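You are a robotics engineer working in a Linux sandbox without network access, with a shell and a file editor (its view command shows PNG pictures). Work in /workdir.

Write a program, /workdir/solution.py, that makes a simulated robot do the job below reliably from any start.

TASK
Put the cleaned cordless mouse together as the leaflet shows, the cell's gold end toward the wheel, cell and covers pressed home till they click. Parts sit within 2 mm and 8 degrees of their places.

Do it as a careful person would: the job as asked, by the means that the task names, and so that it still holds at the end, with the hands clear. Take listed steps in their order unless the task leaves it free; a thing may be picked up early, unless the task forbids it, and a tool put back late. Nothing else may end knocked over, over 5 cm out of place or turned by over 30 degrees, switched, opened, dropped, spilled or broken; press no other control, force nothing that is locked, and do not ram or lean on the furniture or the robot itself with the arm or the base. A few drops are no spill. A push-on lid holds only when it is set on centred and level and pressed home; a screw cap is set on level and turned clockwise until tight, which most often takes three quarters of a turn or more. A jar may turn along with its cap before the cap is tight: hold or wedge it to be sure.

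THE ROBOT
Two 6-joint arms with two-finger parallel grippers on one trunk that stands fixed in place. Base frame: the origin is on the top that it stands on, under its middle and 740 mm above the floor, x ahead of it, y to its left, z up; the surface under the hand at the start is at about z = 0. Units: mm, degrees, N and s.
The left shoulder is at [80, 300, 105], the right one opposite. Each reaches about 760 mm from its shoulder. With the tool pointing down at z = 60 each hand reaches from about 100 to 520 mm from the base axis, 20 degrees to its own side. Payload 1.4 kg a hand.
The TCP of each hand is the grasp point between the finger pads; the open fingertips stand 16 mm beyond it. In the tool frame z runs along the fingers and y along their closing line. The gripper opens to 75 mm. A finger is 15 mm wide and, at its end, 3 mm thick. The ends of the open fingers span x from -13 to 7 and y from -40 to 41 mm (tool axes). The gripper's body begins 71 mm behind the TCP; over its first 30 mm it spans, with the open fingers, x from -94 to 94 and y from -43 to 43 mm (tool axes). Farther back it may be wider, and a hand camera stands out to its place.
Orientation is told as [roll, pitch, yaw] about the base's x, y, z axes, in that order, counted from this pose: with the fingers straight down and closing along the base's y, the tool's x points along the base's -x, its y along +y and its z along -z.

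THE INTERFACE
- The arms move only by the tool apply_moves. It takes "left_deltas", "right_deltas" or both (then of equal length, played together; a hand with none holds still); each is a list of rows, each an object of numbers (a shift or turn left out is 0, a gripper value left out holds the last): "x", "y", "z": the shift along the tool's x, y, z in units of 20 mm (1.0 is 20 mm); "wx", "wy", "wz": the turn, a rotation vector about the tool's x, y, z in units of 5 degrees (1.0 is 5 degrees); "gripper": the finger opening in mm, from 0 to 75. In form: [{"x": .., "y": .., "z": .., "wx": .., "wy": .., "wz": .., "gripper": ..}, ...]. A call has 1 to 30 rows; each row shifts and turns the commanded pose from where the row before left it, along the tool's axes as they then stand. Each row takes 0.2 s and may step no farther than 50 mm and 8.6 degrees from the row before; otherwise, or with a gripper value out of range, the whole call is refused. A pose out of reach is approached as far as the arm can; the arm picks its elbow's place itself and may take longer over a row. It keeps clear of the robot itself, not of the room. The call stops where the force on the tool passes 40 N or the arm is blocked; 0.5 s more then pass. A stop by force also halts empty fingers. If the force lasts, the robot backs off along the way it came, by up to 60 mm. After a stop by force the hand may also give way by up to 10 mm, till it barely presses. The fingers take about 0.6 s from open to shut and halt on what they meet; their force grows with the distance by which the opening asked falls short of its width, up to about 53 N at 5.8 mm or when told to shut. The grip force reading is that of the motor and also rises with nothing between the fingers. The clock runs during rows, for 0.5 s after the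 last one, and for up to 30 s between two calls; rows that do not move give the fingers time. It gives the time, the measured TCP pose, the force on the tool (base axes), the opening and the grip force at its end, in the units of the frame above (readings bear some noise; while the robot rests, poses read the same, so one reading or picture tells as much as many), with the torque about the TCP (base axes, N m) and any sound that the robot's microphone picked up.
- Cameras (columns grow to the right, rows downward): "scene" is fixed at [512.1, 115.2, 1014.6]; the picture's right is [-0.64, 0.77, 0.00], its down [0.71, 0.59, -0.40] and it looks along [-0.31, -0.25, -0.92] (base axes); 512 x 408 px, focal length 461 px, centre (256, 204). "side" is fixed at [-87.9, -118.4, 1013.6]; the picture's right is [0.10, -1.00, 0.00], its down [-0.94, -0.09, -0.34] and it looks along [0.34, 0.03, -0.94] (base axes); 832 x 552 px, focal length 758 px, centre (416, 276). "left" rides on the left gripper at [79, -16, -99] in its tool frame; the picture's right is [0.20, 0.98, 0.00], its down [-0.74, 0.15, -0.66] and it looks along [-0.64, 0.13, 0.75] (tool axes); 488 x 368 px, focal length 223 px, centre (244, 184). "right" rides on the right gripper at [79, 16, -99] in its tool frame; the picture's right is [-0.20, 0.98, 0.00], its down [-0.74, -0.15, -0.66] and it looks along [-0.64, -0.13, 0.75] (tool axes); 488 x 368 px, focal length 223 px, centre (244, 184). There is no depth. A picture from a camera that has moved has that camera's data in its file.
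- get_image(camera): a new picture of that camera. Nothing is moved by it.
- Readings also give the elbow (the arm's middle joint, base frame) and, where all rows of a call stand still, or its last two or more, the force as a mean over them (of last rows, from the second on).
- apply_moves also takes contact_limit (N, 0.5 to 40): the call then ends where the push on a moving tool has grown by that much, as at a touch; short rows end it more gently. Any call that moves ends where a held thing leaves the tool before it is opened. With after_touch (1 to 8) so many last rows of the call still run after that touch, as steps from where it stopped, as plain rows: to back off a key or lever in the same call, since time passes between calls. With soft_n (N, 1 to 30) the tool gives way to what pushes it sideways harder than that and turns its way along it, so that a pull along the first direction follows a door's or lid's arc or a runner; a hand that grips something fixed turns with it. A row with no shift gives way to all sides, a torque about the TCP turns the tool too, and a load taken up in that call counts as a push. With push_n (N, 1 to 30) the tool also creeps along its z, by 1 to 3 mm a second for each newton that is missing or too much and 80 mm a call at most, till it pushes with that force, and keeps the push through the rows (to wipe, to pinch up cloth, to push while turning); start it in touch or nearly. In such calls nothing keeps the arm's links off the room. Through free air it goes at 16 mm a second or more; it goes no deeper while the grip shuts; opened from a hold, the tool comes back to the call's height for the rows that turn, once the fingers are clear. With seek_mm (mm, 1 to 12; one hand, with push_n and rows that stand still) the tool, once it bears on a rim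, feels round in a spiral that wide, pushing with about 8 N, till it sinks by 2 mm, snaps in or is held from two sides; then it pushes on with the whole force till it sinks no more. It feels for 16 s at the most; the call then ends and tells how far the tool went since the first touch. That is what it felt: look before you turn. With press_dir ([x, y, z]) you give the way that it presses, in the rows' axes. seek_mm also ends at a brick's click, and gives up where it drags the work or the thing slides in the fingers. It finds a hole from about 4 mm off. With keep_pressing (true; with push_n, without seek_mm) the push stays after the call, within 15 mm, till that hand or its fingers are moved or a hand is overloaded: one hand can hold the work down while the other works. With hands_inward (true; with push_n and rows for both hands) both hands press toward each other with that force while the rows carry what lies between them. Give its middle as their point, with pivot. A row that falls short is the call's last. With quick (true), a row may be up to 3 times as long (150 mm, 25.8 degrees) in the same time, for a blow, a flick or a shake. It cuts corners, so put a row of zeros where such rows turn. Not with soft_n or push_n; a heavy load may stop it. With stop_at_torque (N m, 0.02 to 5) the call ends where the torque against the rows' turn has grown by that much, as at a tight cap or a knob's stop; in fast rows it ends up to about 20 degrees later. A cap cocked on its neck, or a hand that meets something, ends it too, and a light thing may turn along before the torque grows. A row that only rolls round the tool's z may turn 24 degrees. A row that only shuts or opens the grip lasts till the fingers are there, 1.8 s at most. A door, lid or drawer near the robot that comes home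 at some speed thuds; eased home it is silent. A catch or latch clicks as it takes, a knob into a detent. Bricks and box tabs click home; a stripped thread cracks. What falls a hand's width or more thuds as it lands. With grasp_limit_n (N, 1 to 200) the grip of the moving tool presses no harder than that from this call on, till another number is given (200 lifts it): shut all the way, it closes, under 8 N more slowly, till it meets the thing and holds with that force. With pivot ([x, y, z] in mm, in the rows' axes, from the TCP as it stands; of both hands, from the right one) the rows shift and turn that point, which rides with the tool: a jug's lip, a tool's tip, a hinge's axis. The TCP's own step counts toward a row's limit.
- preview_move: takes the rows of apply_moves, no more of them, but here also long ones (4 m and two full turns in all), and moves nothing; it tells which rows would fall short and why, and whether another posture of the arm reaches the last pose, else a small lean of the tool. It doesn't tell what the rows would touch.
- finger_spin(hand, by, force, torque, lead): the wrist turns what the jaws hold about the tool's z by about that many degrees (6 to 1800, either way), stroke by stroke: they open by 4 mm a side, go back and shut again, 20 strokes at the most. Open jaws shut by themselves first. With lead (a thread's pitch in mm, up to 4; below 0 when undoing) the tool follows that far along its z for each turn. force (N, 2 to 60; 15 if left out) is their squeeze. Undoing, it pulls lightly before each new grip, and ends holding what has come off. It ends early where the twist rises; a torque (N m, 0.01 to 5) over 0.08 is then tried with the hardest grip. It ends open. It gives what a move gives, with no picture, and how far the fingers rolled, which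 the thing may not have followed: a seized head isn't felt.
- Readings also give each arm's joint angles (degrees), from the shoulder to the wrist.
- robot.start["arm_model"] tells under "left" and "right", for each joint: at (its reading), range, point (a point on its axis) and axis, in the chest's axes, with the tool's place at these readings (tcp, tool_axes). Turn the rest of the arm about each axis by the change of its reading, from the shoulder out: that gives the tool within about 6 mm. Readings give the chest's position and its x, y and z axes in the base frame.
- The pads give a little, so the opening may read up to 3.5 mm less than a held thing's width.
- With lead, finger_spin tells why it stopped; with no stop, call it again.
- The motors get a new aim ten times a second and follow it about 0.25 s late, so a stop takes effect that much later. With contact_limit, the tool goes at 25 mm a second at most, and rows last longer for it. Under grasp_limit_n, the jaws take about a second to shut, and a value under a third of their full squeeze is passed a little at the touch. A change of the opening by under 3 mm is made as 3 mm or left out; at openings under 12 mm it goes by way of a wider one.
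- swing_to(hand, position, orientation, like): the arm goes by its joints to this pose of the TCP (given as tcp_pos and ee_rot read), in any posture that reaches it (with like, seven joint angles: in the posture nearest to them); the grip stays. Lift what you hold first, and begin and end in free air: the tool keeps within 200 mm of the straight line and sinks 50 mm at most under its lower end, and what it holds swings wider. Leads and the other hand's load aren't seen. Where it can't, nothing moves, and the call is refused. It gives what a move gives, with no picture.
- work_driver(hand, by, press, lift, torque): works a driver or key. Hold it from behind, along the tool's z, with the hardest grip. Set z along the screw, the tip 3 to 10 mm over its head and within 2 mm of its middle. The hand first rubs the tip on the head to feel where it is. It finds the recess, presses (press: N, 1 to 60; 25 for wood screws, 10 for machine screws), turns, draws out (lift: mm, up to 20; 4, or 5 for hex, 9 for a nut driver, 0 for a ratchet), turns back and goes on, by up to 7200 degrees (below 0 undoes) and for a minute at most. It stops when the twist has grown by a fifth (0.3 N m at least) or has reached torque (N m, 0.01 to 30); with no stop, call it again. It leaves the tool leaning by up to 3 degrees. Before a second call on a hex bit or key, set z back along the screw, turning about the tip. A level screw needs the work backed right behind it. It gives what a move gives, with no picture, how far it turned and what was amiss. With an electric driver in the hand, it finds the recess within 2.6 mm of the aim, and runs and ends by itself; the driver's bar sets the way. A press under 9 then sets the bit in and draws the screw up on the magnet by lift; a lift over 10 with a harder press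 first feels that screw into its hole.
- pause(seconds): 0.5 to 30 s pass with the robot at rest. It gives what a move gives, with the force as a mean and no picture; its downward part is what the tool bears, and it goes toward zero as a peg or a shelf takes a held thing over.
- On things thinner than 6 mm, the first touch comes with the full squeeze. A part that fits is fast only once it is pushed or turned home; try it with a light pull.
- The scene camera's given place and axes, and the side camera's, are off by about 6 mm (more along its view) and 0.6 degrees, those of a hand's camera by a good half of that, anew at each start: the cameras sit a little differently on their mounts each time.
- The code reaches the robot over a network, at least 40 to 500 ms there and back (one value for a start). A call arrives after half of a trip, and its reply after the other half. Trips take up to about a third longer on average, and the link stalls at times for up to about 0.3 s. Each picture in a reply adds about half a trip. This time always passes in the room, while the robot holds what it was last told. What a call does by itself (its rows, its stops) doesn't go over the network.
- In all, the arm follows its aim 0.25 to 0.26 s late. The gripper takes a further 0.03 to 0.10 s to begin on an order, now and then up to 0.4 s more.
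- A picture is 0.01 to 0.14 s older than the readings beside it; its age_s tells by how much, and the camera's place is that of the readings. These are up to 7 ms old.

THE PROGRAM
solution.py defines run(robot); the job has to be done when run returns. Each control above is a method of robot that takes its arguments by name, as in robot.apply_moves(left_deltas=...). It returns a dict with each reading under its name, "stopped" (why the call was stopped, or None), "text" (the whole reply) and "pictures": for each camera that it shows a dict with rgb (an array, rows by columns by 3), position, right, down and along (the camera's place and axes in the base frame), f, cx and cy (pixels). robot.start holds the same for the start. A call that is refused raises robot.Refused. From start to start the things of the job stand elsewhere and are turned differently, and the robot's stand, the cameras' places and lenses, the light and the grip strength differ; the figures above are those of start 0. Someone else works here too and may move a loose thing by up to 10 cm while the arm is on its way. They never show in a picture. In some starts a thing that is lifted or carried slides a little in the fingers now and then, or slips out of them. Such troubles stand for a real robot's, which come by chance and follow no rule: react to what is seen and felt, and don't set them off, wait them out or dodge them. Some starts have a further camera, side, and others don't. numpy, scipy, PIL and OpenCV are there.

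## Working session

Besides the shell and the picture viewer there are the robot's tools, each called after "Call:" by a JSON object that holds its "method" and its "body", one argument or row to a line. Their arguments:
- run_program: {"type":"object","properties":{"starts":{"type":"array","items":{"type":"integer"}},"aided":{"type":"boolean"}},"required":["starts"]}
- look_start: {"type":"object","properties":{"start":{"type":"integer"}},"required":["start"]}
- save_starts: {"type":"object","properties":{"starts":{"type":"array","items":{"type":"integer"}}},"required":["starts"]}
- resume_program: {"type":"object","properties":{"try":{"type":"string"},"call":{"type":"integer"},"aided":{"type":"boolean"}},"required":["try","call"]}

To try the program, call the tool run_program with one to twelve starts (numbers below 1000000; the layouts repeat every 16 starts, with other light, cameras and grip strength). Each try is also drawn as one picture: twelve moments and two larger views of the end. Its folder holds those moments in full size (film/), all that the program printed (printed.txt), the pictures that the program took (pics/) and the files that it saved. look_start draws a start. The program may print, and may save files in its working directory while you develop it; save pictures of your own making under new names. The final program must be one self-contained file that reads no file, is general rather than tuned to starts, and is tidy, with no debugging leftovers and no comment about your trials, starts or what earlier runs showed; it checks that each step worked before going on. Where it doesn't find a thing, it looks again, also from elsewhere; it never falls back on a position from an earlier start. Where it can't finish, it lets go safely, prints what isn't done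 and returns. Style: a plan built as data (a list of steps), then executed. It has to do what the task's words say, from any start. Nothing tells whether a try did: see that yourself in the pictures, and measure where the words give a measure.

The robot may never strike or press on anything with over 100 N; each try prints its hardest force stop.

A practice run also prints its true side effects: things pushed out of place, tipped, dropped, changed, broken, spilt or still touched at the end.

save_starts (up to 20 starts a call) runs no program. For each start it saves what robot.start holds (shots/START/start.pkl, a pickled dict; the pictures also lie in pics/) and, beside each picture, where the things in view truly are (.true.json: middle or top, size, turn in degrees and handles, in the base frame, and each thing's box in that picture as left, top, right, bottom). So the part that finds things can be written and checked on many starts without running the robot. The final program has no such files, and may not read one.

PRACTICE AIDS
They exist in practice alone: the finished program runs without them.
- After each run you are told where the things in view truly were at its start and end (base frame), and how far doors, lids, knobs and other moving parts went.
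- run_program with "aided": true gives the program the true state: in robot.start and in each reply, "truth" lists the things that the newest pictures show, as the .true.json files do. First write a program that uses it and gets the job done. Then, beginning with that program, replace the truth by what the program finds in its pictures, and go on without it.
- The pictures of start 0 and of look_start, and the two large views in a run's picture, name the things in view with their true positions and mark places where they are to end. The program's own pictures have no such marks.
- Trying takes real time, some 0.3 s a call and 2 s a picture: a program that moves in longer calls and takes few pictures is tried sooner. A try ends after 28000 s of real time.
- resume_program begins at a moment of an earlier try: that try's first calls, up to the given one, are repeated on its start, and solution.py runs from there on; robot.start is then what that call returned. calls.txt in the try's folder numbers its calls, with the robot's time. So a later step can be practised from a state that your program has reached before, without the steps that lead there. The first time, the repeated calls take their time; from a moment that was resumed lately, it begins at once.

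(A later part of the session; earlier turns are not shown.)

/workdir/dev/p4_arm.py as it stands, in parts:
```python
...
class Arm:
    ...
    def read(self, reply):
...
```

```bash
cd /workdir/dev; sed -n 620,665p p5_job.py; cat p3_vision.py
```

```text
    def draw_out(self, arm, mouse):
        """Lifts a part a little out of the mouse, which lies at that pose; puts it back if the mouse comes along."""
        name, lie, before = arm.held.name, self.inside[arm.held.name], arm.tool
        self.lies_inside(name, None)
        arm.rise(15)
        shot = arm.look()
        body = Body(self.mouse.model, shift(z=7) @ mouse, np.array([4, 4, 8, 3, 3, 3]))
        shot.slide(body, 12)
        shot.fit([body])
        stays, comes = (length(gap(at, body.pose)[:3]) for at in (mouse, arm.tool @ inverse(before) @ mouse))
        note('draw out', stays, comes, body.fit, shot=shot, bodies=[body])
        if comes < 0.7 * stays:
            arm.lower(shift(z=-4) @ before)
            self.let_go(arm)
            self.lies_inside(name, lie)
            raise Trouble(f'the {name} sticks in the mouse')

    @staticmethod
    def let_go(arm):
        part, arm.held = arm.held, None
        arm.fingers(min(75, max(arm.opening, arm.width) + part.slack))
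        arm.rise(HOVER - 5)

    @staticmethod
    def landing(arm, most):
        """The tool's poses, in the frame of the held part as it is to lie, when that first touches the
        table and when it lies flat. If the hand would have to tip by more than the given angle for
        that, the part's lower end is drawn along the table till it has swung round in the fingers."""
        grip = inverse(arm.in_hand)
        rest = pitch_of(grip) - np.clip(pitch_of(grip), -most, most)
        end = grip @ PADS @ turn(y=-rest) @ inverse(PADS)
        points = arm.held.model.points
        heights = apply(end @ arm.in_hand, points)[:, 2]
        depth = points[:, 2].min() - heights.min() if rest else 0
        along = np.cross(grip[:3, 1], (0, 0, 1))
        along *= np.sign(along @ (points[heights.argmin()] - (grip @ PADS)[:3, 3]))
        return shift(*depth * (1.5 * along + (0, 0, 1))) @ end, end

    def hover(self, arm, places):
        """Takes the held part over the best of these places. Gives that, and the tool's poses for the landing."""
        things, opening = self.things_but(), arm.opening + arm.held.slack
        pitch, options = abs(pitch_of(inverse(arm.in_hand))), []
        for most in [40] + [angle for angle in (32, 22, 10) if angle < pitch]:
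            holds, extra = self.landing(arm, most), 1.5 * max(0, pitch - most)
            options += [(cost + extra, (place, *(place @ hold for hold in holds))) for cost, place in places]
# ---------------------------------------------------------------- seeing

# Each stuff's tone: brightness, red over green and blue over green, as logarithms relative to the
# table in the same picture. Rows: stuff, mean tone, spread.
TONES = [(TABLE, (-.3, 0, -.01), (.42, .06, .05)), (SHELL, (-.8, .23, .15), (.45, .09, .07)),
         (SHELL, (-2, .17, .1), (.5, .12, .1)), (BLACK, (-1.15, .21, .11), (.4, .11, .09)),
         (BLACK, (-2.2, .15, .05), (.5, .15, .13)), (FINGER, (-1.35, .18, .06), (.38, .11, .08)),
         (WHITE, (0, .26, .08), (.45, .09, .07)), (WHITE, (-.8, .22, .03), (.35, .08, .06)),
         (CIRCUIT, (-.85, -.12, -.12), (.4, .2, .14)), (CIRCUIT, (-1.9, -.25, -.22), (.5, .2, .15)),
         (GOLD, (-.6, .47, -.7), (.6, .15, .3)), (GOLD, (-1.9, .2, -.6), (.4, .2, .3)),
         (BLUE, (-1.3, -.06, .6), (.8, .2, .25)), (RED, (-.8, 1.25, .08), (.6, .45, .13)),
         (RED, (-.12, .62, .15), (.22, .11, .06)),
         (STEEL, (-.5, .24, .1), (.7, .12, .12)), (GREY, (-.65, .23, .15), (.45, .09, .07)),
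         (BRIGHT, (0, .2, .1), (.4, .5, .4)), (SHADE, (-1.5, .1, -.02), (.8, .2, .1))]
COLOURS = np.array([(118, 160, 136), (72, 77, 77), (45, 49, 47), (36, 42, 37), (170, 175, 160), (50, 80, 58),
                    (150, 126, 45), (33, 50, 85), (140, 40, 37), (105, 108, 100), (78, 84, 83),
                    (140, 160, 145), (45, 58, 48)], float)
SHADES = np.array([(1 / 3, 1, 0), (1 / 3, -1, -1.5), (1 / 3, 0, 1.5)])  # colour to lightness and two hues
LOOKS = COLOURS / COLOURS[TABLE] @ SHADES
BLUR = 0.4  # pixels by which an outline may look wider or narrower than it is
WORK_X, WORK_Y = np.arange(-20, 560, 2.0), np.arange(-490, 490, 2.0)  # the stretch of table that is searched


@dataclass(eq=False)
class Body:
    """A model at a pose, with the pose that is expected of it and by how much it may differ."""
    model: Model
    pose: np.ndarray
    spread: np.ndarray = None
    expected: np.ndarray = None
    fit: float = 0.0        # the share of its edges that the picture bears out


Match = namedtuple('Match', 'score body part')
NO_MATCH = Match(0.0, None, None)


def best_of(matches):
    return max(matches, key=lambda match: match.score, default=NO_MATCH)


class Shot:
    """A picture, its camera's pose, and the known bodies that stand in the way."""

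    def __init__(self, picture, camera=None, blockers=(), background=TABLE):
        self.rgb = picture['rgb'].astype(np.float32)
        self.focal, self.centre = picture['f'], np.array([picture['cx'], picture['cy']]) - 0.5
        self.camera = self.told_camera(picture) if camera is None else camera
        self.blockers, self.background = list(blockers), background
        self.table = self.table_colour()
        self.agreement = self.agreements(cv2.GaussianBlur(self.rgb, (0, 0), 0.6))
        grey = cv2.GaussianBlur(self.rgb.mean(2), (0, 0), 0.7)
        contrast = abs(grey / (cv2.medianBlur(grey.astype(np.uint8), 25) + 1.0) - 1)
        self.occupied = np.maximum(1 - self.agreement[TABLE], np.clip(5 * contrast - 0.5, 0, 1)).astype(np.float32)
        self.shades = ((self.rgb + 4) / self.table @ SHADES).astype(np.float32)
        self.visible = np.ones(self.rgb.shape[:2], np.float32)
        for body in blockers:
            self.hide(body)

    @staticmethod
    def told_camera(picture):
        axes = np.array([picture['right'], picture['down'], picture['along']]).T
        return pose(Rotation.from_matrix(axes).as_matrix(), picture['position'])

    def table_colour(self):
        colours = cv2.blur(self.rgb, (5, 5))[::3, ::3].reshape(-1, 3) + 4
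        red, blue = np.log(colours[:, ::2] / colours[:, 1:2]).T
        green = colours[(red < -0.17) & (red > -0.8) & (blue < 0.1) & (blue > -0.5) & (colours[:, 1] > 60)]
        if len(green) < 50:
            raise Trouble('the table is not in view')
        low, high = np.percentile(green[:, 1], [50, 90])
        return np.median(green[(green[:, 1] >= low) & (green[:, 1] <= high)], axis=0)

    def tones(self, colours):
        red, green, blue = np.moveaxis(np.log((np.maximum(colours, 0) + 4) / self.table), -1, 0)
        return np.stack([(red + green + blue) / 3, red - green, blue - green], -1)

    def agreements(self, colours):
        """For each stuff, from 0 to 1, how well the colours agree with it."""
        tones = self.tones(colours)
        misfit = np.full((len(STUFFS),) + tones.shape[:-1], np.inf, np.float32)
        for stuff, mean, spread in TONES:
            misfit[stuff] = np.minimum(misfit[stuff], (((tones - mean) / spread) ** 2).sum(-1))
        return 1 / (1 + (np.maximum(misfit - 0.6 * misfit[:BRIGHT].min(0), 0) / 6) ** 2)

    def hide(self, body):
        for corners, _ in body.model.pieces:
            corners = apply(inverse(self.camera) @ body.pose, corners)
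            if corners[:, 2].min() > 5:
                hull = cv2.convexHull(self.pixels(corners).round().astype(np.int32))
                cv2.fillConvexPoly(self.visible, hull, 0)

    def pixels(self, points):
        """Where points, given in the camera's frame, show in the picture."""
        return self.centre + self.focal * points[..., :2] / np.maximum(points[..., 2:], 1)

    def read(self, layer, points):
        """The values of a layer of the picture at a grid of points in the base frame."""
        pixels = self.pixels(apply(inverse(self.camera), points))
        return cv2.remap(layer, pixels.astype(np.float32), None, cv2.INTER_LINEAR)

    def cast(self, bodies, pixels):
        rays = np.c_[(pixels - self.centre) / self.focal, np.ones(len(pixels))]
        nearness, stuffs = np.zeros(len(rays)), np.full(len(rays), self.background)
        for body in bodies:
            camera = inverse(body.pose) @ self.camera
            near, stuff = body.model.cast(camera[:3, 3], rays @ camera[:3, :3].T)
            nearness, stuffs = np.maximum(nearness, near), np.where(near > nearness, stuff, stuffs)
        return nearness, stuffs

    def slide(self, body, reach, others=()):
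        """Shifts a body across the view, by up to reach, to where its colours agree best with the
        picture and the table shows all round it. Gives the agreement, from 0 to 1."""
        seen = inverse(self.camera) @ body.pose
        corners = self.pixels(apply(seen, body.model.points))
        step = max(np.ptp(corners, axis=0).max() / 44, 0.4)
        size = (np.ptp(corners, axis=0) / step).astype(int) + 9
        origin = corners.min(0) - 4 * step
        grid = origin + step * lattice(range(size[0]), range(size[1]))
        nearness, stuffs = (layer.reshape(size[::-1]) for layer in self.cast([body], grid.reshape(-1, 2)))
        inside = nearness > 0
        around = (cv2.dilate(inside.astype(np.uint8), np.ones((7, 7))) > 0) & ~inside
        if others:
            near, stuff = (layer.reshape(size[::-1]) for layer in self.cast(others, grid.reshape(-1, 2)))
            inside, stuffs = inside & (near < nearness), np.where(near > nearness, stuff, stuffs)
        weights = np.where(inside, np.bincount(stuffs[inside], minlength=len(STUFFS))[stuffs] + 4.0, np.inf) ** -0.5
        weights = 0.65 * weights / max(weights.sum(), 1e-6) + 0.35 * around / max(around.sum(), 1)

        cells = int(reach * self.focal / max(seen[2, 3], 30) / step)
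        window = origin + step * lattice(range(-cells, size[0] + cells), range(-cells, size[1] + cells))

        def correlate(layer, mask):
            layer = cv2.remap(layer, window.astype(np.float32), None, cv2.INTER_LINEAR)
            return cv2.matchTemplate(layer, mask.astype(np.float32), cv2.TM_CCORR)

        shown = correlate(self.visible, weights)
        agreed = sum(correlate(self.agreement[stuff] * self.visible, weights * (stuffs == stuff))
                     for stuff in np.unique(stuffs)) / (0.85 * shown + 0.15)
        area = (inside | around) / max((inside | around).sum(), 1)
        look = cv2.GaussianBlur(LOOKS[stuffs], (0, 0), 0.5 / step)
        look -= (look * area[..., None]).sum((0, 1))
        shades, shown = self.shades * self.visible[..., None], correlate(self.visible, area) + 1e-3
        variance = correlate((self.shades * shades).sum(2), area) + correlate(self.visible, area * (look ** 2).sum(2))
        covariance = correlate(shades, look * area[..., None])
        for k in range(3):
            seen_sum, look_sum = correlate(shades[..., k], area), correlate(self.visible, area * look[..., k])
            variance -= (seen_sum ** 2 + look_sum ** 2) / shown
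            covariance -= seen_sum * look_sum / shown
        alike = 2 * covariance / (variance + 0.003)
        scores = (agreed + alike) / 2
        _, best, _, at = cv2.minMaxLoc(scores)
        offset = (np.array(at) - cells) * step * seen[2, 3] / self.focal
        body.pose = shift(*self.camera[:3, :2] @ offset) @ body.pose
        return best

    def edges(self, body, scene, creases):
        """Points on the body's edges that should show: in its own frame, as pixels, the way across
        the edge, the stuffs on the two sides, and the side (1, -1 or 0) on which the surface falls away."""
        model, seen = body.model, inverse(self.camera) @ body.pose
        one, other = (model.heights(inverse(seen)[:3, 3]) > 0)[model.edges[:, 2:].T]
        ends = model.points[model.edges[(one != other) | (one & other & model.sharp & creases), :2]]
        lines = np.diff(self.pixels(apply(seen, ends)), axis=1)[:, 0]
        reached = np.cumsum(length(lines))
        stops = np.arange(0.5, reached[-1], max(1, reached[-1] / 2500))
        which = np.searchsorted(reached, stops)
        left = ((reached[which] - stops) / length(lines)[which])[:, None]
        points = ends[which, 0] * left + ends[which, 1] * (1 - left)
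        pixels, depth = self.pixels(apply(seen, points)), apply(seen, points)[:, 2]
        across = unit(lines[which, ::-1] * (1, -1))
        nearness, stuffs = (layer.reshape(4, -1) for layer in self.cast(
            scene, np.vstack([pixels + offset * across for offset in (-0.03, 0.03, -0.8, 0.8)])))
        depths = 1 / np.maximum(nearness[:2], 1e-6)
        bend = abs(nearness[2:].sum(0) - nearness[:2].sum(0)) * depth * self.focal
        outward = np.sign(depths[1] - depths[0]) * (np.ptp(depths, axis=0) > 0.7)
        real = (stuffs[0] != stuffs[1]) | creases & ((outward != 0) | (bend > 0.4))
        real &= ~np.isin(stuffs[:2], (TABLE, SHADE)).all(0)
        keep = (real & (depths.max(0) > depth - 0.3) & (stuffs[:2] == stuffs[2:]).all(0)
                & (pixels > 3).all(1) & (pixels < np.subtract(self.rgb.shape[1::-1], 4)).all(1))
        return points[keep], pixels[keep], across[keep], stuffs[:2, keep], outward[keep]

    def offsets(self, pixels, across, stuffs, reach):
        """How far across each expected edge the picture has one between those stuffs, and how surely."""
        offsets = np.arange(-4 * reach - 8, 4 * reach + 9) / 4
        line = pixels[:, None] + across[:, None] * offsets[:, None]
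        colours = sum(cv2.remap(self.rgb, (line + side * across[:, None, ::-1] * (1, -1)).astype(np.float32),
                                None, cv2.INTER_CUBIC, borderMode=cv2.BORDER_REPLICATE)
                      for side in (-0.7, 0, 0.7)) / 3
        rows, offsets = np.arange(len(pixels)), offsets[8:-8]
        before, after = self.agreements(colours)[stuffs, rows]
        agreed = np.maximum(before[:, :-16], before[:, 3:-13]) * np.maximum(after[:, 16:], after[:, 13:-3])
        change = colours[:, 10:-6] - colours[:, 6:-10]
        contrast, strength = COLOURS[stuffs[1]] - COLOURS[stuffs[0]], length(change)
        faint = length(contrast) < 40
        right_way = faint[:, None] | ((unit(change) * unit(contrast)[:, None]).sum(-1) > -0.1)
        peaks = strength * right_way * (strength >= np.roll(strength, 1, 1)) * (strength > np.roll(strength, -1, 1))
        best = 1 + (np.sqrt(peaks) * agreed * np.exp(-(offsets / reach) ** 2 * 0.8))[:, 1:-1].argmax(1)
        left, middle, right = (strength[rows, best + k] for k in (-1, 0, 1))
        found = offsets[best] + np.clip(0.5 * (left - right) / np.minimum(left - 2 * middle + right, -1e-6), -1, 1) / 4
        return found, np.clip((peaks[rows, best] - 5) / 25, 0, 1) * agreed[rows, best] * np.where(faint, 0.5, 1), faint

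    def fit(self, bodies, reaches=(4, 3, 2, 1.5, 1.5)):
        """Adjusts the bodies' poses until their edges lie on the picture's."""
        for body in bodies:
            body.expected = body.pose if body.expected is None else body.expected
        for reach, body in itertools.product(reaches, bodies):
            points, pixels, across, stuffs, outward = self.edges(body, bodies + self.blockers, reach < 3)
            if len(points) < 12:
                body.fit = 0.0
                continue
            found, sure, faint = self.offsets(pixels, across, stuffs, reach)
            seen = inverse(self.camera) @ body.pose
            spots = apply(seen, points)
            slope = np.c_[across, -(across * spots[:, :2]).sum(1) / spots[:, 2]] * self.focal / spots[:, 2:]
            slope = slope @ seen[:3, :3]
            slopes = np.c_[slope, np.radians(np.cross(points, slope)), outward]
            prior, back = np.r_[body.spread, BLUR] ** -2.0, np.r_[untwist(inverse(body.pose) @ body.expected), 0]
            step = np.zeros(7)
            for scale in np.maximum(0.3, reach / 3 * 0.7 ** np.arange(6)):
                weights = sure / (1 + ((found - slopes @ step) / scale) ** 2) ** 2 / scale ** 2 / 3
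                information = slopes.T @ (slopes * weights[:, None]) + np.diag(prior)
                step = np.linalg.solve(information, slopes.T @ (weights * found) + prior * back)
            body.pose = body.pose @ twist(step[:6])
            borne_out = (abs(found - slopes @ step) < 0.7) & (sure > 0.1)
            body.fit = (borne_out & ~faint).sum() / ((~faint).sum() + 5)

    def spots(self, part, count):
        """The places on the table that look most like a lone thing of the part's size and colours."""
        grid = lattice(WORK_X, WORK_Y, [part.rest + part.top / 2])[:, :, 0]
        size = part.radius / (WORK_X[1] - WORK_X[0])
        radii = length(lattice(*[np.arange(-int(2.2 * size), int(2.2 * size) + 1)] * 2)) / size

        def mean(layer, region):
            return cv2.filter2D(self.read(layer * self.occupied * self.visible, grid), -1, region / region.sum())

        scores = sum(share * np.minimum(mean(self.agreement[stuff], radii < 0.9) / share ** 0.5, 1)
                     for stuff, share in enumerate(part.mix) if share > 0.02)
        scores = scores - 1.2 * mean(1, (radii > 1.5) & (radii < 2.2))
        scores = cv2.GaussianBlur(scores, (0, 0), 0.2 * size)
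        peaks = (scores == cv2.dilate(scores, np.ones((int(size) * 2 + 1,) * 2))) & (scores > 0.1)
        return grid[peaks][np.argsort(-scores[peaks])[:count], :2]

    def find(self, part, spots):
        """The best match for the part lying at one of these spots."""
        trials = []
        for x, y in spots:
            bodies = [Body(part.lying, flat(x, y, part.rest, yaw)) for yaw in range(0, 360, 15)]
            scores = np.array([self.slide(body, 8 + part.radius / 2) for body in bodies])
            peaks = (scores >= np.roll(scores, 1)) & (scores >= np.roll(scores, -1))
            trials += [Match(scores[k], bodies[k], part) for k in np.flatnonzero(peaks)]
        least = max(best_of(trials).score - 0.15, 0.45)
        return best_of(self.refine(part, trial.body, part.spread(8, 8, 5, 2, 2, 10), (4, 3, 2, 1.5, 1.5))
                       for trial in sorted(trials, key=lambda trial: -trial.score)[:5] if trial.score > least)

    def find_near(self, part, place):
        """The best match for the part lying at about this pose."""
        bodies = [Body(part.lying, place @ turn(z=yaw)) for yaw in (-15, -7, 0, 7, 15)]
        body = max(bodies, key=lambda body: self.slide(body, 35))
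        return self.refine(part, body, part.spread(8, 8, 8, 3, 3, 10), (6, 4, 3, 2, 1.5, 1.5))

    def drop(self, body, height):
        """Shifts a body along the line of sight to a height. Gives that line's direction."""
        sight = unit(body.pose[:3, 3] - self.camera[:3, 3])
        body.pose = shift(*sight * (height - body.pose[2, 3]) / sight[2]) @ body.pose
        return sight

    def refine(self, part, body, spread, reaches):
        """Fits a body that lies on the right line of sight, from several depths if the camera is near."""
        sight, best = self.drop(body, part.rest), NO_MATCH
        for depth in (0, -11, 11, -22) if length(body.pose[:3, 3] - self.camera[:3, 3]) < 400 else (0,):
            trial = Body(part.lying, shift(*sight * depth) @ body.pose, spread)
            self.slide(trial, 5)
            self.fit([trial], reaches)
            best = best_of([best, Match(self.rate(trial), trial, part)])
            if best.score > 0.76:
                break
        return best

    def rate(self, body, others=()):
        """How well the picture bears out a fitted body's colours and edges, from 0 to 1."""
        return 0.7 * self.slide(body, 0, others) + 0.3 * body.fit

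    def patch(self, body):
        """The pixels of the box round a body, and their rows and columns."""
        corners = self.pixels(apply(inverse(self.camera) @ body.pose, body.model.points))
        low, high = np.clip([corners.min(0), corners.max(0) + 2], (0, 0), self.rgb.shape[1::-1]).astype(int)
        pixels = lattice(range(low[0], high[0]), range(low[1], high[1])).reshape(-1, 2)
        return pixels, *pixels.astype(int).T[::-1]

    def in_view(self, body):
        pixels, rows, columns = self.patch(body)
        return self.visible[rows, columns].sum() > 0.6 * len(pixels)

    def shows(self, body, others):
        """Whether the picture agrees better with the body being there than with its being away."""
        pixels, rows, columns = self.patch(body)
        there, away = (self.agreement[self.cast(scene + self.blockers, pixels)[1], rows, columns].sum()
                       for scene in (others + [body], others))
        return there > away

    def find_with(self, mouse, part, guess, doubt):
        """Fits the mouse together with a part that has about the guessed pose in the shell.
        Gives the part's match, and the mouse's body."""
        shell = Body(mouse.model, mouse.pose, np.array([3, 3, 3, 1.5, 1.5, 2]))
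        self.slide(shell, 8, [Body(part.model, shell.pose @ guess)])
        body = Body(part.model, shell.pose @ guess, part.spread(*np.multiply(doubt, (1.5, 1.5, 1.5, 4, 4, 4))))
        self.fit([shell, body], (4, 3) * doubt + (2, 1.5, 1.5))
        return Match(self.rate(body, [shell]) * self.shows(body, [shell]), body, part), shell

    def suspects(self, part, mouse):
        """Poses in the shell's frame at which a part may lie, in or by the mouse and at any slant."""
        guesses, height = [], part.rest + 8
        for y in (-36, 0, 36):
            bodies = [Body(part.model, mouse.pose @ flat(0, y, height, yaw) @ turn(*tilt))
                      for yaw in range(0, 360, 20) for tilt in ((0, 0), (24, 0), (-24, 0), (0, 24), (0, -24))]
            for body in sorted(bodies, key=lambda body: -self.slide(body, 42))[:3]:
                self.drop(body, mouse.pose[2, 3] + height)
                self.slide(body, 4)
                guesses.append(inverse(mouse.pose) @ body.pose)
        return guesses

    def absorb(self, body):
        """Wherever a known body shows as it should, it counts from now on as bare table."""
        pixels, rows, columns = self.patch(body)
        stuffs = self.cast([body], pixels)[1]
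        borne_out = np.zeros_like(self.visible)
        borne_out[rows, columns] = self.agreement[stuffs, rows, columns] * (stuffs != TABLE)
        borne_out = cv2.morphologyEx(borne_out, cv2.MORPH_CLOSE, np.ones((3, 3)))
        self.agreement *= 1 - 0.7 * borne_out
        self.agreement[TABLE] = np.maximum(self.agreement[TABLE], borne_out)
        self.occupied *= 1 - borne_out
        self.shades += 0.7 * borne_out[..., None] * (LOOKS[TABLE] - self.shades).astype(np.float32)


def find_leaflet(shot):
    """The leaflet's stand, found by its foot and its lower sides: a list of that body, or an empty one."""
    def edge_points(inset):
        up = np.linspace(15, 110, 6)
        foot = [(inset * 0.45 if inset > 0 else inset, y, max(inset, 0) * 0.89) for y in np.linspace(-195, 195, 22)]
        return np.array(foot + [(0.45 * s, side * (210 - inset), 0.89 * s) for s in up for side in (-1, 1)])

    paper = cv2.dilate(shot.agreement[WHITE] * (1 - shot.agreement[TABLE]), np.ones((3, 3)))

    def search(xs, ys, yaws, inset):
        places = lattice(xs, ys, [0]).reshape(-1, 1, 3)
        scores = [sum(shot.read(layer, places + apply(turn(z=yaw), edge_points(side * inset))).mean(1)
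                      for layer, side in ((paper, 1), (shot.agreement[TABLE], -1))) / 2 for yaw in yaws]
        k, i = np.unravel_index(np.argmax(scores), np.shape(scores))
        return scores[k][i], places[i, 0, 0], places[i, 0, 1], yaws[k]

    _, x, y, yaw = search(np.arange(320, 700, 10), np.arange(-420, 420, 14), np.arange(-48, 49, 4), 14)
    score, x, y, yaw = search(x + np.arange(-20, 21, 2), y + np.arange(-20, 21, 3), yaw + np.arange(-5, 6), 4)
    return [Body(LEAFLET, flat(x, y, 0, yaw))] if score > 0.7 else []
```

```bash
cd /workdir; cat dev/brief.sh dev/flow.sh dev/st_ins.py; ls runs | tail -30; grep -n "" runs/036_start162/notes.txt | sed -n '/go to cell/,$p' | cut -c1-190 | grep -v -E "near|track" | head -70
```

```text
#!/bin/bash
# brief.sh RUNGLOB : key lines of the notes
for d in /workdir/runs/$1; do echo "== $(basename $d)"; grep -E "^[0-9]+ (TROUBLE|CRASH|go to|set down|leaned|pressed|rummag|search|draw|DEV|cpu)" $d/notes.txt | sed -E 's/ tilt 0.0//; s/go to //; s/button cover/BC/g; s/palm cover/PC/g; s/ right / R /; s/ left / L /; s/\.[0-9]+//g; s/TROUBLE/!!/; s/leaned //; s/ True/+/; s/ False/-/' | tr '\n' '|'; echo; done
#!/bin/bash
# flow.sh RUNGLOB [max]: compact story of a run
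for d in /workdir/runs/$1; do echo "== $(basename $d)"; grep -E "^[0-9]+ (TROUBLE|CRASH|go to|set down|DEV|spot|leaned|pressed|rummaged|search|draw)" $d/notes.txt | sed -E 's/button cover/BC/; s/palm cover/PC/; s/ tilt [0-9.]+//; s/go to //; s/ right / R /; s/ left / L /; s/spot [a-zA-Z]+ ([0-9]+) 0\.([0-9]+) [0-9.]+/see\1 \2/; s/\.[0-9]+//g; s/TROUBLE/!!/; s/leaned //; s/ True/+/; s/ False/-/; s/ yaw//; s/ \[0 0 0\]//; s/the [a-z]+ arm was stopped \(stopped in row [0-9]+ \([a-z]+ hand\): //; s/; the commanded.*//' | cut -c1-110 | head -${2:-70} | tr '\n' '|'; echo; done
import sys,re
from show import *
def vec(t): return np.array([float(x) for x in re.findall(r'\[([^\]]*)\]',t)[-1].split()])
rows={}
for run in sorted(glob.glob('/workdir/runs/'+sys.argv[1])):
    L=pickle.load(open(run+'/log.pkl','rb')); part=None; N=L[2]
    for k,n in enumerate(N):
        t=n['text']
        if n['kind']=='go to': m=re.match(r'\d+ go to (.*) (left|right) (\S+) (\S+)',t); part,side=m.group(1),m.group(2); way=m.group(3,4)
        if n['kind']=='watch': mouse=n['bodies'][0][1]; held=n['bodies'][1][1]
        if n['kind']=='station': st=(inverse(mouse)@held if 'mouse' in dir() else None,n['call'],mouse if 'mouse' in dir() else None,vec(t))
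        if n['kind']=='down' and t.split()[2]=='0':
            P=[p for p in PARTS if p.name==part][0]; seat=min(P.seats,key=lambda s:length(gap(s,st[0])))
            rd=lambda c:[np.array(x[2][side+'_tcp_pos']) for x in L[1][:c] if x[0]=='apply_moves'][-1]
            d=rd(n['call'])-rd(st[1])-np.r_[st[3][:2],0]; d=st[2][:3,:3].T@d
            nxt=[x for x in N[k+1:] if x['kind'] in('clicked','examine','station','TROUBLE')][0]
            rows.setdefault(part,[]).append(f"{run[-3:]} {side[0]}{way[0]:>2}/{way[1]:>3} st {gap(seat,st[0]).round(1)} drift {d[:2].round(1)} down {vec(t)} -> {nxt['text'].split(' ',1)[1][:18] if nxt['kind']!='examine' else vec(nxt['text'])}")
for p in rows:
    if len(sys.argv)<3 or p in sys.argv[2:]: print(p); print('\n'.join(rows[p]))
032_start145
032_start146
032_start147
032_start148
032_start150
032_start151
032_start152
032_start154
032_start155
032_start156
032_start157
033_start144
034_start146
034_start154
034_start157
035_start146
035_start154
035_start157
036_start153
036_start158
036_start159
036_start160
036_start161
036_start162
036_start163
036_start164
036_start170
036_start171
036_start172
036_start173
75:117 go to cell left 1 0 0 15 35.72
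76:118 spot cell 7 0.77 0.60 <42.7 -87.3 11.9 yaw 6.2 tilt 0.9>
83:124 gripped 12.90 [0.3 1.6 1.3]
84:126 feel 0.81 0.78 [-0.0 -0.7 -1.7 0.2 0.0 -0.5]
85:129 feel 0.73 0.63 [-0.5 0.9 1.1 1.1 0.0 -0.7]
86:129 set down cell <190.0 20.0 7.2 yaw -60.0 tilt 0.0> [0.0 0.0 0.0] -0.24
87:137 bring cell 12.33 6.00
88:141 go to cell left -1 19 0 0 12.33
89:142 spot cell 7 0.89 0.93 <188.5 27.1 7.5 yaw -59.4 tilt 0.7>
98:157 gripped 13.20 [-1.7 2.0 1.3]
99:161 TROUBLE the cell slipped
100:165 survey scene cell 7 0.86 <194.6 30.0 6.8 yaw -60.2 tilt 0.3>
101:165 bring cell 33.03 17.70
102:169 go to cell left -1 10 0 0 33.03
103:170 spot cell 7 0.86 0.85 <189.8 22.0 9.5 yaw -61.4 tilt 0.9>
110:177 gripped 13.20 [-0.9 1.9 1.3]
111:179 feel 0.79 0.95 [-0.1 0.6 1.0 -1.7 0.0 0.2]
112:182 spot mouse 30 0.81 0.89 <198.4 -62.5 3.1 yaw -61.3 tilt 1.3>
113:183 feel 0.70 0.74 [0.6 -1.8 -0.6 -2.4 0.0 0.8]
114:183 station 17 [-1.6 -1.6 -23.6 0.1 -0.5 -0.7]
115:190 watch (0.81 0.69) [0.5 0.3 1.1 -0.0 0.0 -0.0] [0.0 -0.1 0.1 -0.1 -0.0 -0.0]
116:190 station 17 [0.5 0.1 0.2 0.5 0.1 0.7]
117:193 watch (0.81 0.61) [0.7 0.3 -0.1 0.2 -0.3 -0.2] [-0.0 0.1 -0.1 -0.5 -0.0 0.4]
118:193 down [0.8 -1.9 6.3 -1.3 -0.5 -0.0]
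119:195 watch (0.74 0.69) [-2.0 0.4 11.6 -0.4 0.2 -0.1] [-0.0 0.1 -0.1 0.2 -0.0 -0.0]
120:196 feel 0.69 0.70 [-0.1 1.0 -1.4 0.0 0.0 -0.1]
121:196 station 17 [2.0 1.9 11.6 0.4 -0.2 0.1]
122:200 watch (0.66 0.76) [-1.3 2.9 10.2 -0.2 0.2 0.9] [-0.0 0.2 -0.2 0.1 0.0 0.0]
123:200 station 17 [2.0 2.0 11.6 -0.5 0.8 0.0]
124:204 watch (0.71 0.73) [-0.5 3.0 11.5 -0.0 0.1 -0.2] [-0.1 0.2 -0.3 0.3 -0.0 -0.0]
125:204 station 17 [1.9 1.8 11.9 -0.0 0.6 0.2]
126:206 watch (0.42 0.64) [0.6 4.3 6.2 -0.6 -0.8 -1.5] [-0.0 0.2 -0.3 0.2 -0.0 0.1]
127:206 station 17 [3.4 2.0 5.5 -0.1 0.5 -1.3]
128:210 watch (0.49 0.73) [0.5 3.6 7.8 -0.2 -1.2 -0.7] [-0.0 0.1 -0.3 0.3 -0.0 -0.1]
129:210 station 17 [3.0 1.7 8.0 0.1 0.6 0.1]
130:214 watch (0.55 0.72) [-0.0 3.2 7.9 0.2 -1.6 0.0] [-0.1 0.1 -0.2 0.2 0.0 0.0]
131:214 station 17 [2.4 2.0 9.1 -1.4 -0.2 0.1]
132:223 watch (0.45 0.66) [-1.6 4.2 5.2 -1.0 -0.5 -1.1] [-0.0 0.1 -0.2 0.2 0.0 -0.1]
133:223 station 17 [2.8 1.8 5.8 -1.1 0.5 -1.3]
134:227 watch (0.47 0.61) [0.5 3.3 7.8 -0.1 -1.3 -0.7] [-0.0 0.0 -0.1 0.0 -0.0 0.1]
135:229 watch (0.38 0.60) [1.6 2.7 2.4 -0.5 -1.0 0.8] [0.0 0.1 -0.1 0.3 0.0 -0.2]
136:230 feel 0.71 0.60 [-0.0 0.2 -0.4 0.3 -0.0 -0.0]
137:230 station 17 [2.6 1.0 -1.2 -0.0 1.4 1.5]
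138:238 watch (0.39 0.60) [0.6 2.8 5.2 -0.2 -0.8 0.2] [-0.1 0.0 -0.0 0.1 -0.0 -0.1]
139:238 station 17 [1.9 0.4 4.5 -0.6 2.4 1.4]
140:243 watch (0.34 0.61) [-1.4 1.0 2.2 -0.4 0.6 0.2] [0.0 0.1 -0.1 0.0 -0.0 0.1]
141:243 station 17 [-0.1 2.2 3.5 1.2 0.4 1.0]
142:246 watch (0.52 0.72) [0.2 -0.0 6.9 -0.5 -1.7 1.1] [-0.0 0.1 -0.1 0.1 0.0 0.1]
143:246 station 17 [-0.2 0.2 8.6 -1.4 0.6 0.6]
144:251 watch (0.46 0.69) [0.1 0.3 4.5 -1.0 -0.6 -0.8] [0.0 0.1 -0.1 0.2 0.0 -0.2]
145:251 station 17 [0.1 0.1 5.5 -0.8 0.6 -0.5]
146:259 watch (0.46 0.69) [0.1 0.6 4.9 -1.1 -0.7 -0.3] [-0.0 0.1 -0.1 0.1 -0.0 -0.0]
147:259 station 17 [0.0 -0.2 6.0 -0.4 1.4 -0.6]
148:265 watch (0.45 0.71) [0.3 1.2 5.2 -0.1 -0.7 0.8] [-0.0 0.1 -0.1 0.2 0.0 -0.0]
149:265 station 17 [0.8 0.1 5.6 -0.3 1.2 1.4]
150:272 watch (0.38 0.62) [0.1 1.6 4.3 -0.2 -0.9 1.7] [-0.1 0.1 -0.3 0.3 0.0 -0.2]
151:275 watch (0.79 0.69) [0.8 -3.7 -5.4 -0.4 0.4 -0.9] [-0.3 -0.0 0.1 0.1 -0.0 -1.1]
152:275 down [-0.2 0.9 2.3 2.4 -1.4 -1.9]
153:278 leaned 9 False
154:281 leaned 17 False
155:284 examine cell (0.00 0.00) ([0.3 -0.6 0.9 0.5 0.1 0.6]) 0.04 0.11
156:284 TROUBLE the cell is not home
157:288 survey scene cell 7 0.54 <224.2 -7.9 7.2 yaw -63.6 tilt 0.1>
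158:289 survey side cell None 0.00 None
159:293 go to mouse left 1 19 0 0 11.34
160:294 rummage 0.36 0.13 <234.8 -8.4 17.6 yaw -77.3 tilt 1.4>
161:294 rummaged cell False 0.68 0.51 0.24 [5.9 -16.7 20.7 -10.2 -3.9 9.0]
162:298 survey scene mouse 30 0.70 <244.9 2.5 3.5 yaw -63.4 tilt 1.7>
163:298 survey scene cell None 0.00 None
164:301 go to mouse left -1 19 0 0 11.33
```

```bash
cd /workdir; cat > dev/st_cell.py <<'EOF'
import glob,re,sys
for d in sorted(glob.glob('/workdir/runs/0[23]*_start*')):
    if int(d.split('/')[-1][:3])<int(sys.argv[1]): continue
    try: L=open(d+'/notes.txt').read().split('\n')
    except: continue
    part=None; out=[]; st=None
    for t in L:
        m=re.match(r'\d+ go to (.*) (left|right) (\S+) (\S+)',t)
        if m: part=m.group(1); way=m.group(2)[0]+m.group(3)+'/'+m.group(4); continue
        if part!='cell': continue
        w=t.split(' ',2)
        if len(w)<3: continue
        if w[1]=='station': st=w[2]
        if w[1]=='down': out.append(f'{way} down {w[2]}')
        if w[1]=='leaned': out.append(w[2].replace(' False','-').replace(' True','+'))
        if w[1]=='pressed': out.append('P'+w[2][0])
        if w[1]=='examine': out.append('ex'+re.findall(r'\[.*\]',t)[0])
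    print(d[-12:].replace('start',''),' '.join(out)[:330])
EOF
python3 dev/st_cell.py 28
```

```text
/028_98 
029_102 
030_128 r1/19 down [0.5 -1.0 2.6 1.9 -0.3 0.3] 9+ ex[0.5 -0.4 -0.3 0.9 0.2 0.9]
030_129 l-1/19 down [-0.1 0.9 1.8 0.0 -0.5 0.1] 9- 17- ex[-0.0 0.2 -0.1 -1.3 -0.0 1.3] PT
030_131 r1/10 down [-0.6 -0.1 4.7 -0.2 0.4 0.7] 9+ ex[0.3 -0.7 -0.9 1.4 -0.3 2.2]
030_132 r1/10 down [0.4 -0.6 3.7 -0.9 1.9 0.8] 9+ ex[0.8 -0.9 0.0 -2.2 1.0 1.8]
030_133 l1/0 down [-0.3 0.4 4.3 -0.6 0.0 -0.5] 9+ ex[-0.6 -0.2 1.2 -0.5 -0.4 -3.0]
030_136 l1/10 down [0.2 -0.7 3.5 -0.0 -0.2 0.3] 9+ ex[-0.4 -0.7 0.1 -2.7 -0.1 -1.6]
030_138 
030_139 l-1/10 down [-0.4 0.1 3.5 0.9 0.4 0.7] 9+ ex[-0.4 0.4 -1.3 1.6 0.5 1.0]
030_140 l-1/19 down [-0.1 0.7 1.9 0.0 -1.4 -0.2] 9- 17+ ex[-0.1 0.5 -2.4 0.4 -0.5 -0.3]
030_141 l1/19 down [-0.2 0.2 3.6 -1.7 0.3 0.7] 9+ ex[-0.6 -0.3 0.8 -4.0 0.0 -1.1]
030_142 r1/0 down [0.4 -0.7 3.8 0.2 0.5 0.5] 9+ ex[0.7 -0.8 -0.2 -2.3 -0.2 1.3]
030_143 l1/19 down [-0.5 -0.1 4.0 0.9 1.3 -0.6] 9+ ex[-0.4 -0.5 -0.4 -2.1 0.3 -1.6]
031_132 
031_133 
031_142 
032_144 l-1/0 down [0.0 0.8 0.6 -4.4 -0.5 -0.0] 9- 17- ex[-0.7 3.6 -1.4 -5.6 -0.5 0.6] ex[-0.2 -1.0 -0.4 -2.8 -0.0 0.1]
032_145 l-1/19 down [-0.4 0.9 1.6 2.2 -0.2 0.3] 9+ ex[-0.4 0.8 -2.6 1.4 -0.3 -0.3]
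032_146 l-1/10 down [0.3 -0.4 3.9 -0.6 -0.8 -0.0] 9+ ex[0.1 -0.1 -0.8 -0.0 0.1 -0.1]
032_147 r1/10 down [0.3 -0.1 3.5 0.2 -0.3 0.7] 9+ ex[0.3 -0.4 0.3 -3.2 -0.3 1.8]
032_148 l-1/0 down [0.0 -0.0 3.7 -0.1 0.0 -0.1] 9+ ex[-0.3 0.9 -2.2 2.7 -0.3 -0.1]
032_150 l-1/19 down [-0.0 0.4 3.4 -4.2 0.8 -0.6] 9- 17- ex[-0.3 0.6 0.5 -5.5 0.4 0.3] PT
032_151 r-1/19 down [-0.5 0.5 2.7 -3.3 0.6 -1.4] 9- 17- ex[0.2 1.0 -0.6 -2.8 1.8 -0.6] PT
032_152 l1/10 down [-0.3 0.4 3.9 -0.7 0.2 -1.0] 9+ ex[-0.7 -0.0 0.8 -1.8 -0.4 -2.6]
032_154 l1/19 down [-0.8 0.1 3.1 -0.1 0.4 0.1] 9+ ex[0.2 -0.3 0.4 -2.4 0.3 2.0]
032_155 l-1/10 down [-0.5 0.5 3.4 -0.6 0.5 -0.9] 9+ ex[0.1 -2.1 4.2 -1.8 0.4 -1.1]
032_156 r-1/19 down [0.0 0.2 3.4 0.0 0.7 -2.4] 9+ ex[0.1 0.5 -1.6 -0.3 0.7 -1.8]
032_157 l-1/19 down [-0.4 1.2 2.0 -2.6 0.3 -1.1] 9- 17- ex[-0.1 1.1 -1.5 -1.3 -1.8 -1.5] PT
033_144 
034_146 
034_154 
034_157 
035_146 
035_154 
035_157 
036_153 l1/19 down [-3.3 -1.9 9.2 -6.2 2.1 0.3] l1/19 down [-4.8 -3.0 12.5 -1.1 2.5 1.4] l1/19 down [-4.7 -5.4 13.7 -0.0 4.0 2.2] l1/19 down [-1.1 0.3 5.5 0.4 1.8 0.3] 9- 17- ex[-0.2 0.1 3.7 0.1 1.9 1.5] PT
036_158 r1/0 down [0.2 0.3 4.7 -0.0 0.3 0.1] 9+ ex[-0.4 0.1 1.0 -2.3 0.5 -1.8]
036_159 l1/19 down [-0.3 -0.2 0.6 -1.2 0.5 -1.4] 9+ ex[-0.5 -0.6 0.3 -4.0 -0.2 -2.2]
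036_160 l-1/0 down [0.2 0.4 0.8 -1.1 -0.4 -0.5] 9- 17- ex[-0.3 0.4 -3.1 -3.4 -0.2 0.6] PF ex[0.0 1.0 -3.0 -5.7 0.0 2.6] PF ex[-0.3 1.0 -2.9 -8.2 0.1 2.1] l-1/10 down [-0.4 1.5 2.1 -3.0 0.4 -0.2] 9- 17- ex[-0.4 1.0 1.8 -4.1 0.5 -0.1]
036_161 l-1/19 down [0.0 1.3 1.1 -1.9 -0.2 0.4] 9- 17- ex[-0.3 1.2 -1.4 -0.5 0.2 0.2] PT
036_162 l-1/10 down [0.8 -1.9 6.3 -1.3 -0.5 -0.0] l-1/10 down [-0.2 0.9 2.3 2.4 -1.4 -1.9] 9- 17- ex[0.3 -0.6 0.9 0.5 0.1 0.6]
036_163 r1/10 down [0.1 -0.3 4.1 0.1 0.2 1.1] 9+ ex[0.1 -0.7 -2.0 1.9 0.0 1.4]
036_164 ex[0.6 -0.5 1.1 -2.4 -1.1 1.0]
036_170 l1/19 down [-0.5 -0.0 4.2 -0.4 -0.5 0.0] 9+ ex[0.4 -0.4 -0.3 -0.8 -0.5 1.9]
036_171 l-1/10 down [0.1 2.4 0.6 0.2 0.1 -1.2] 9- 17+ ex[-0.3 2.3 -6.1 3.5 1.1 -1.8]
036_172 l-1/10 down [0.1 0.1 2.1 -1.6 -0.1 0.3] 9- 17+ ex[0.2 0.3 -2.3 0.2 0.9 1.1]
036_173 l-1/19 down [-3.0 -1.3 6.7 -3.1 -0.4 -0.7] l-1/19 down [-1.4 1.2 2.3 3.0 -0.6 0.6] 9- 17- ex[-0.3 1.3 -3.0 2.7 -1.1 1.2] PT
```

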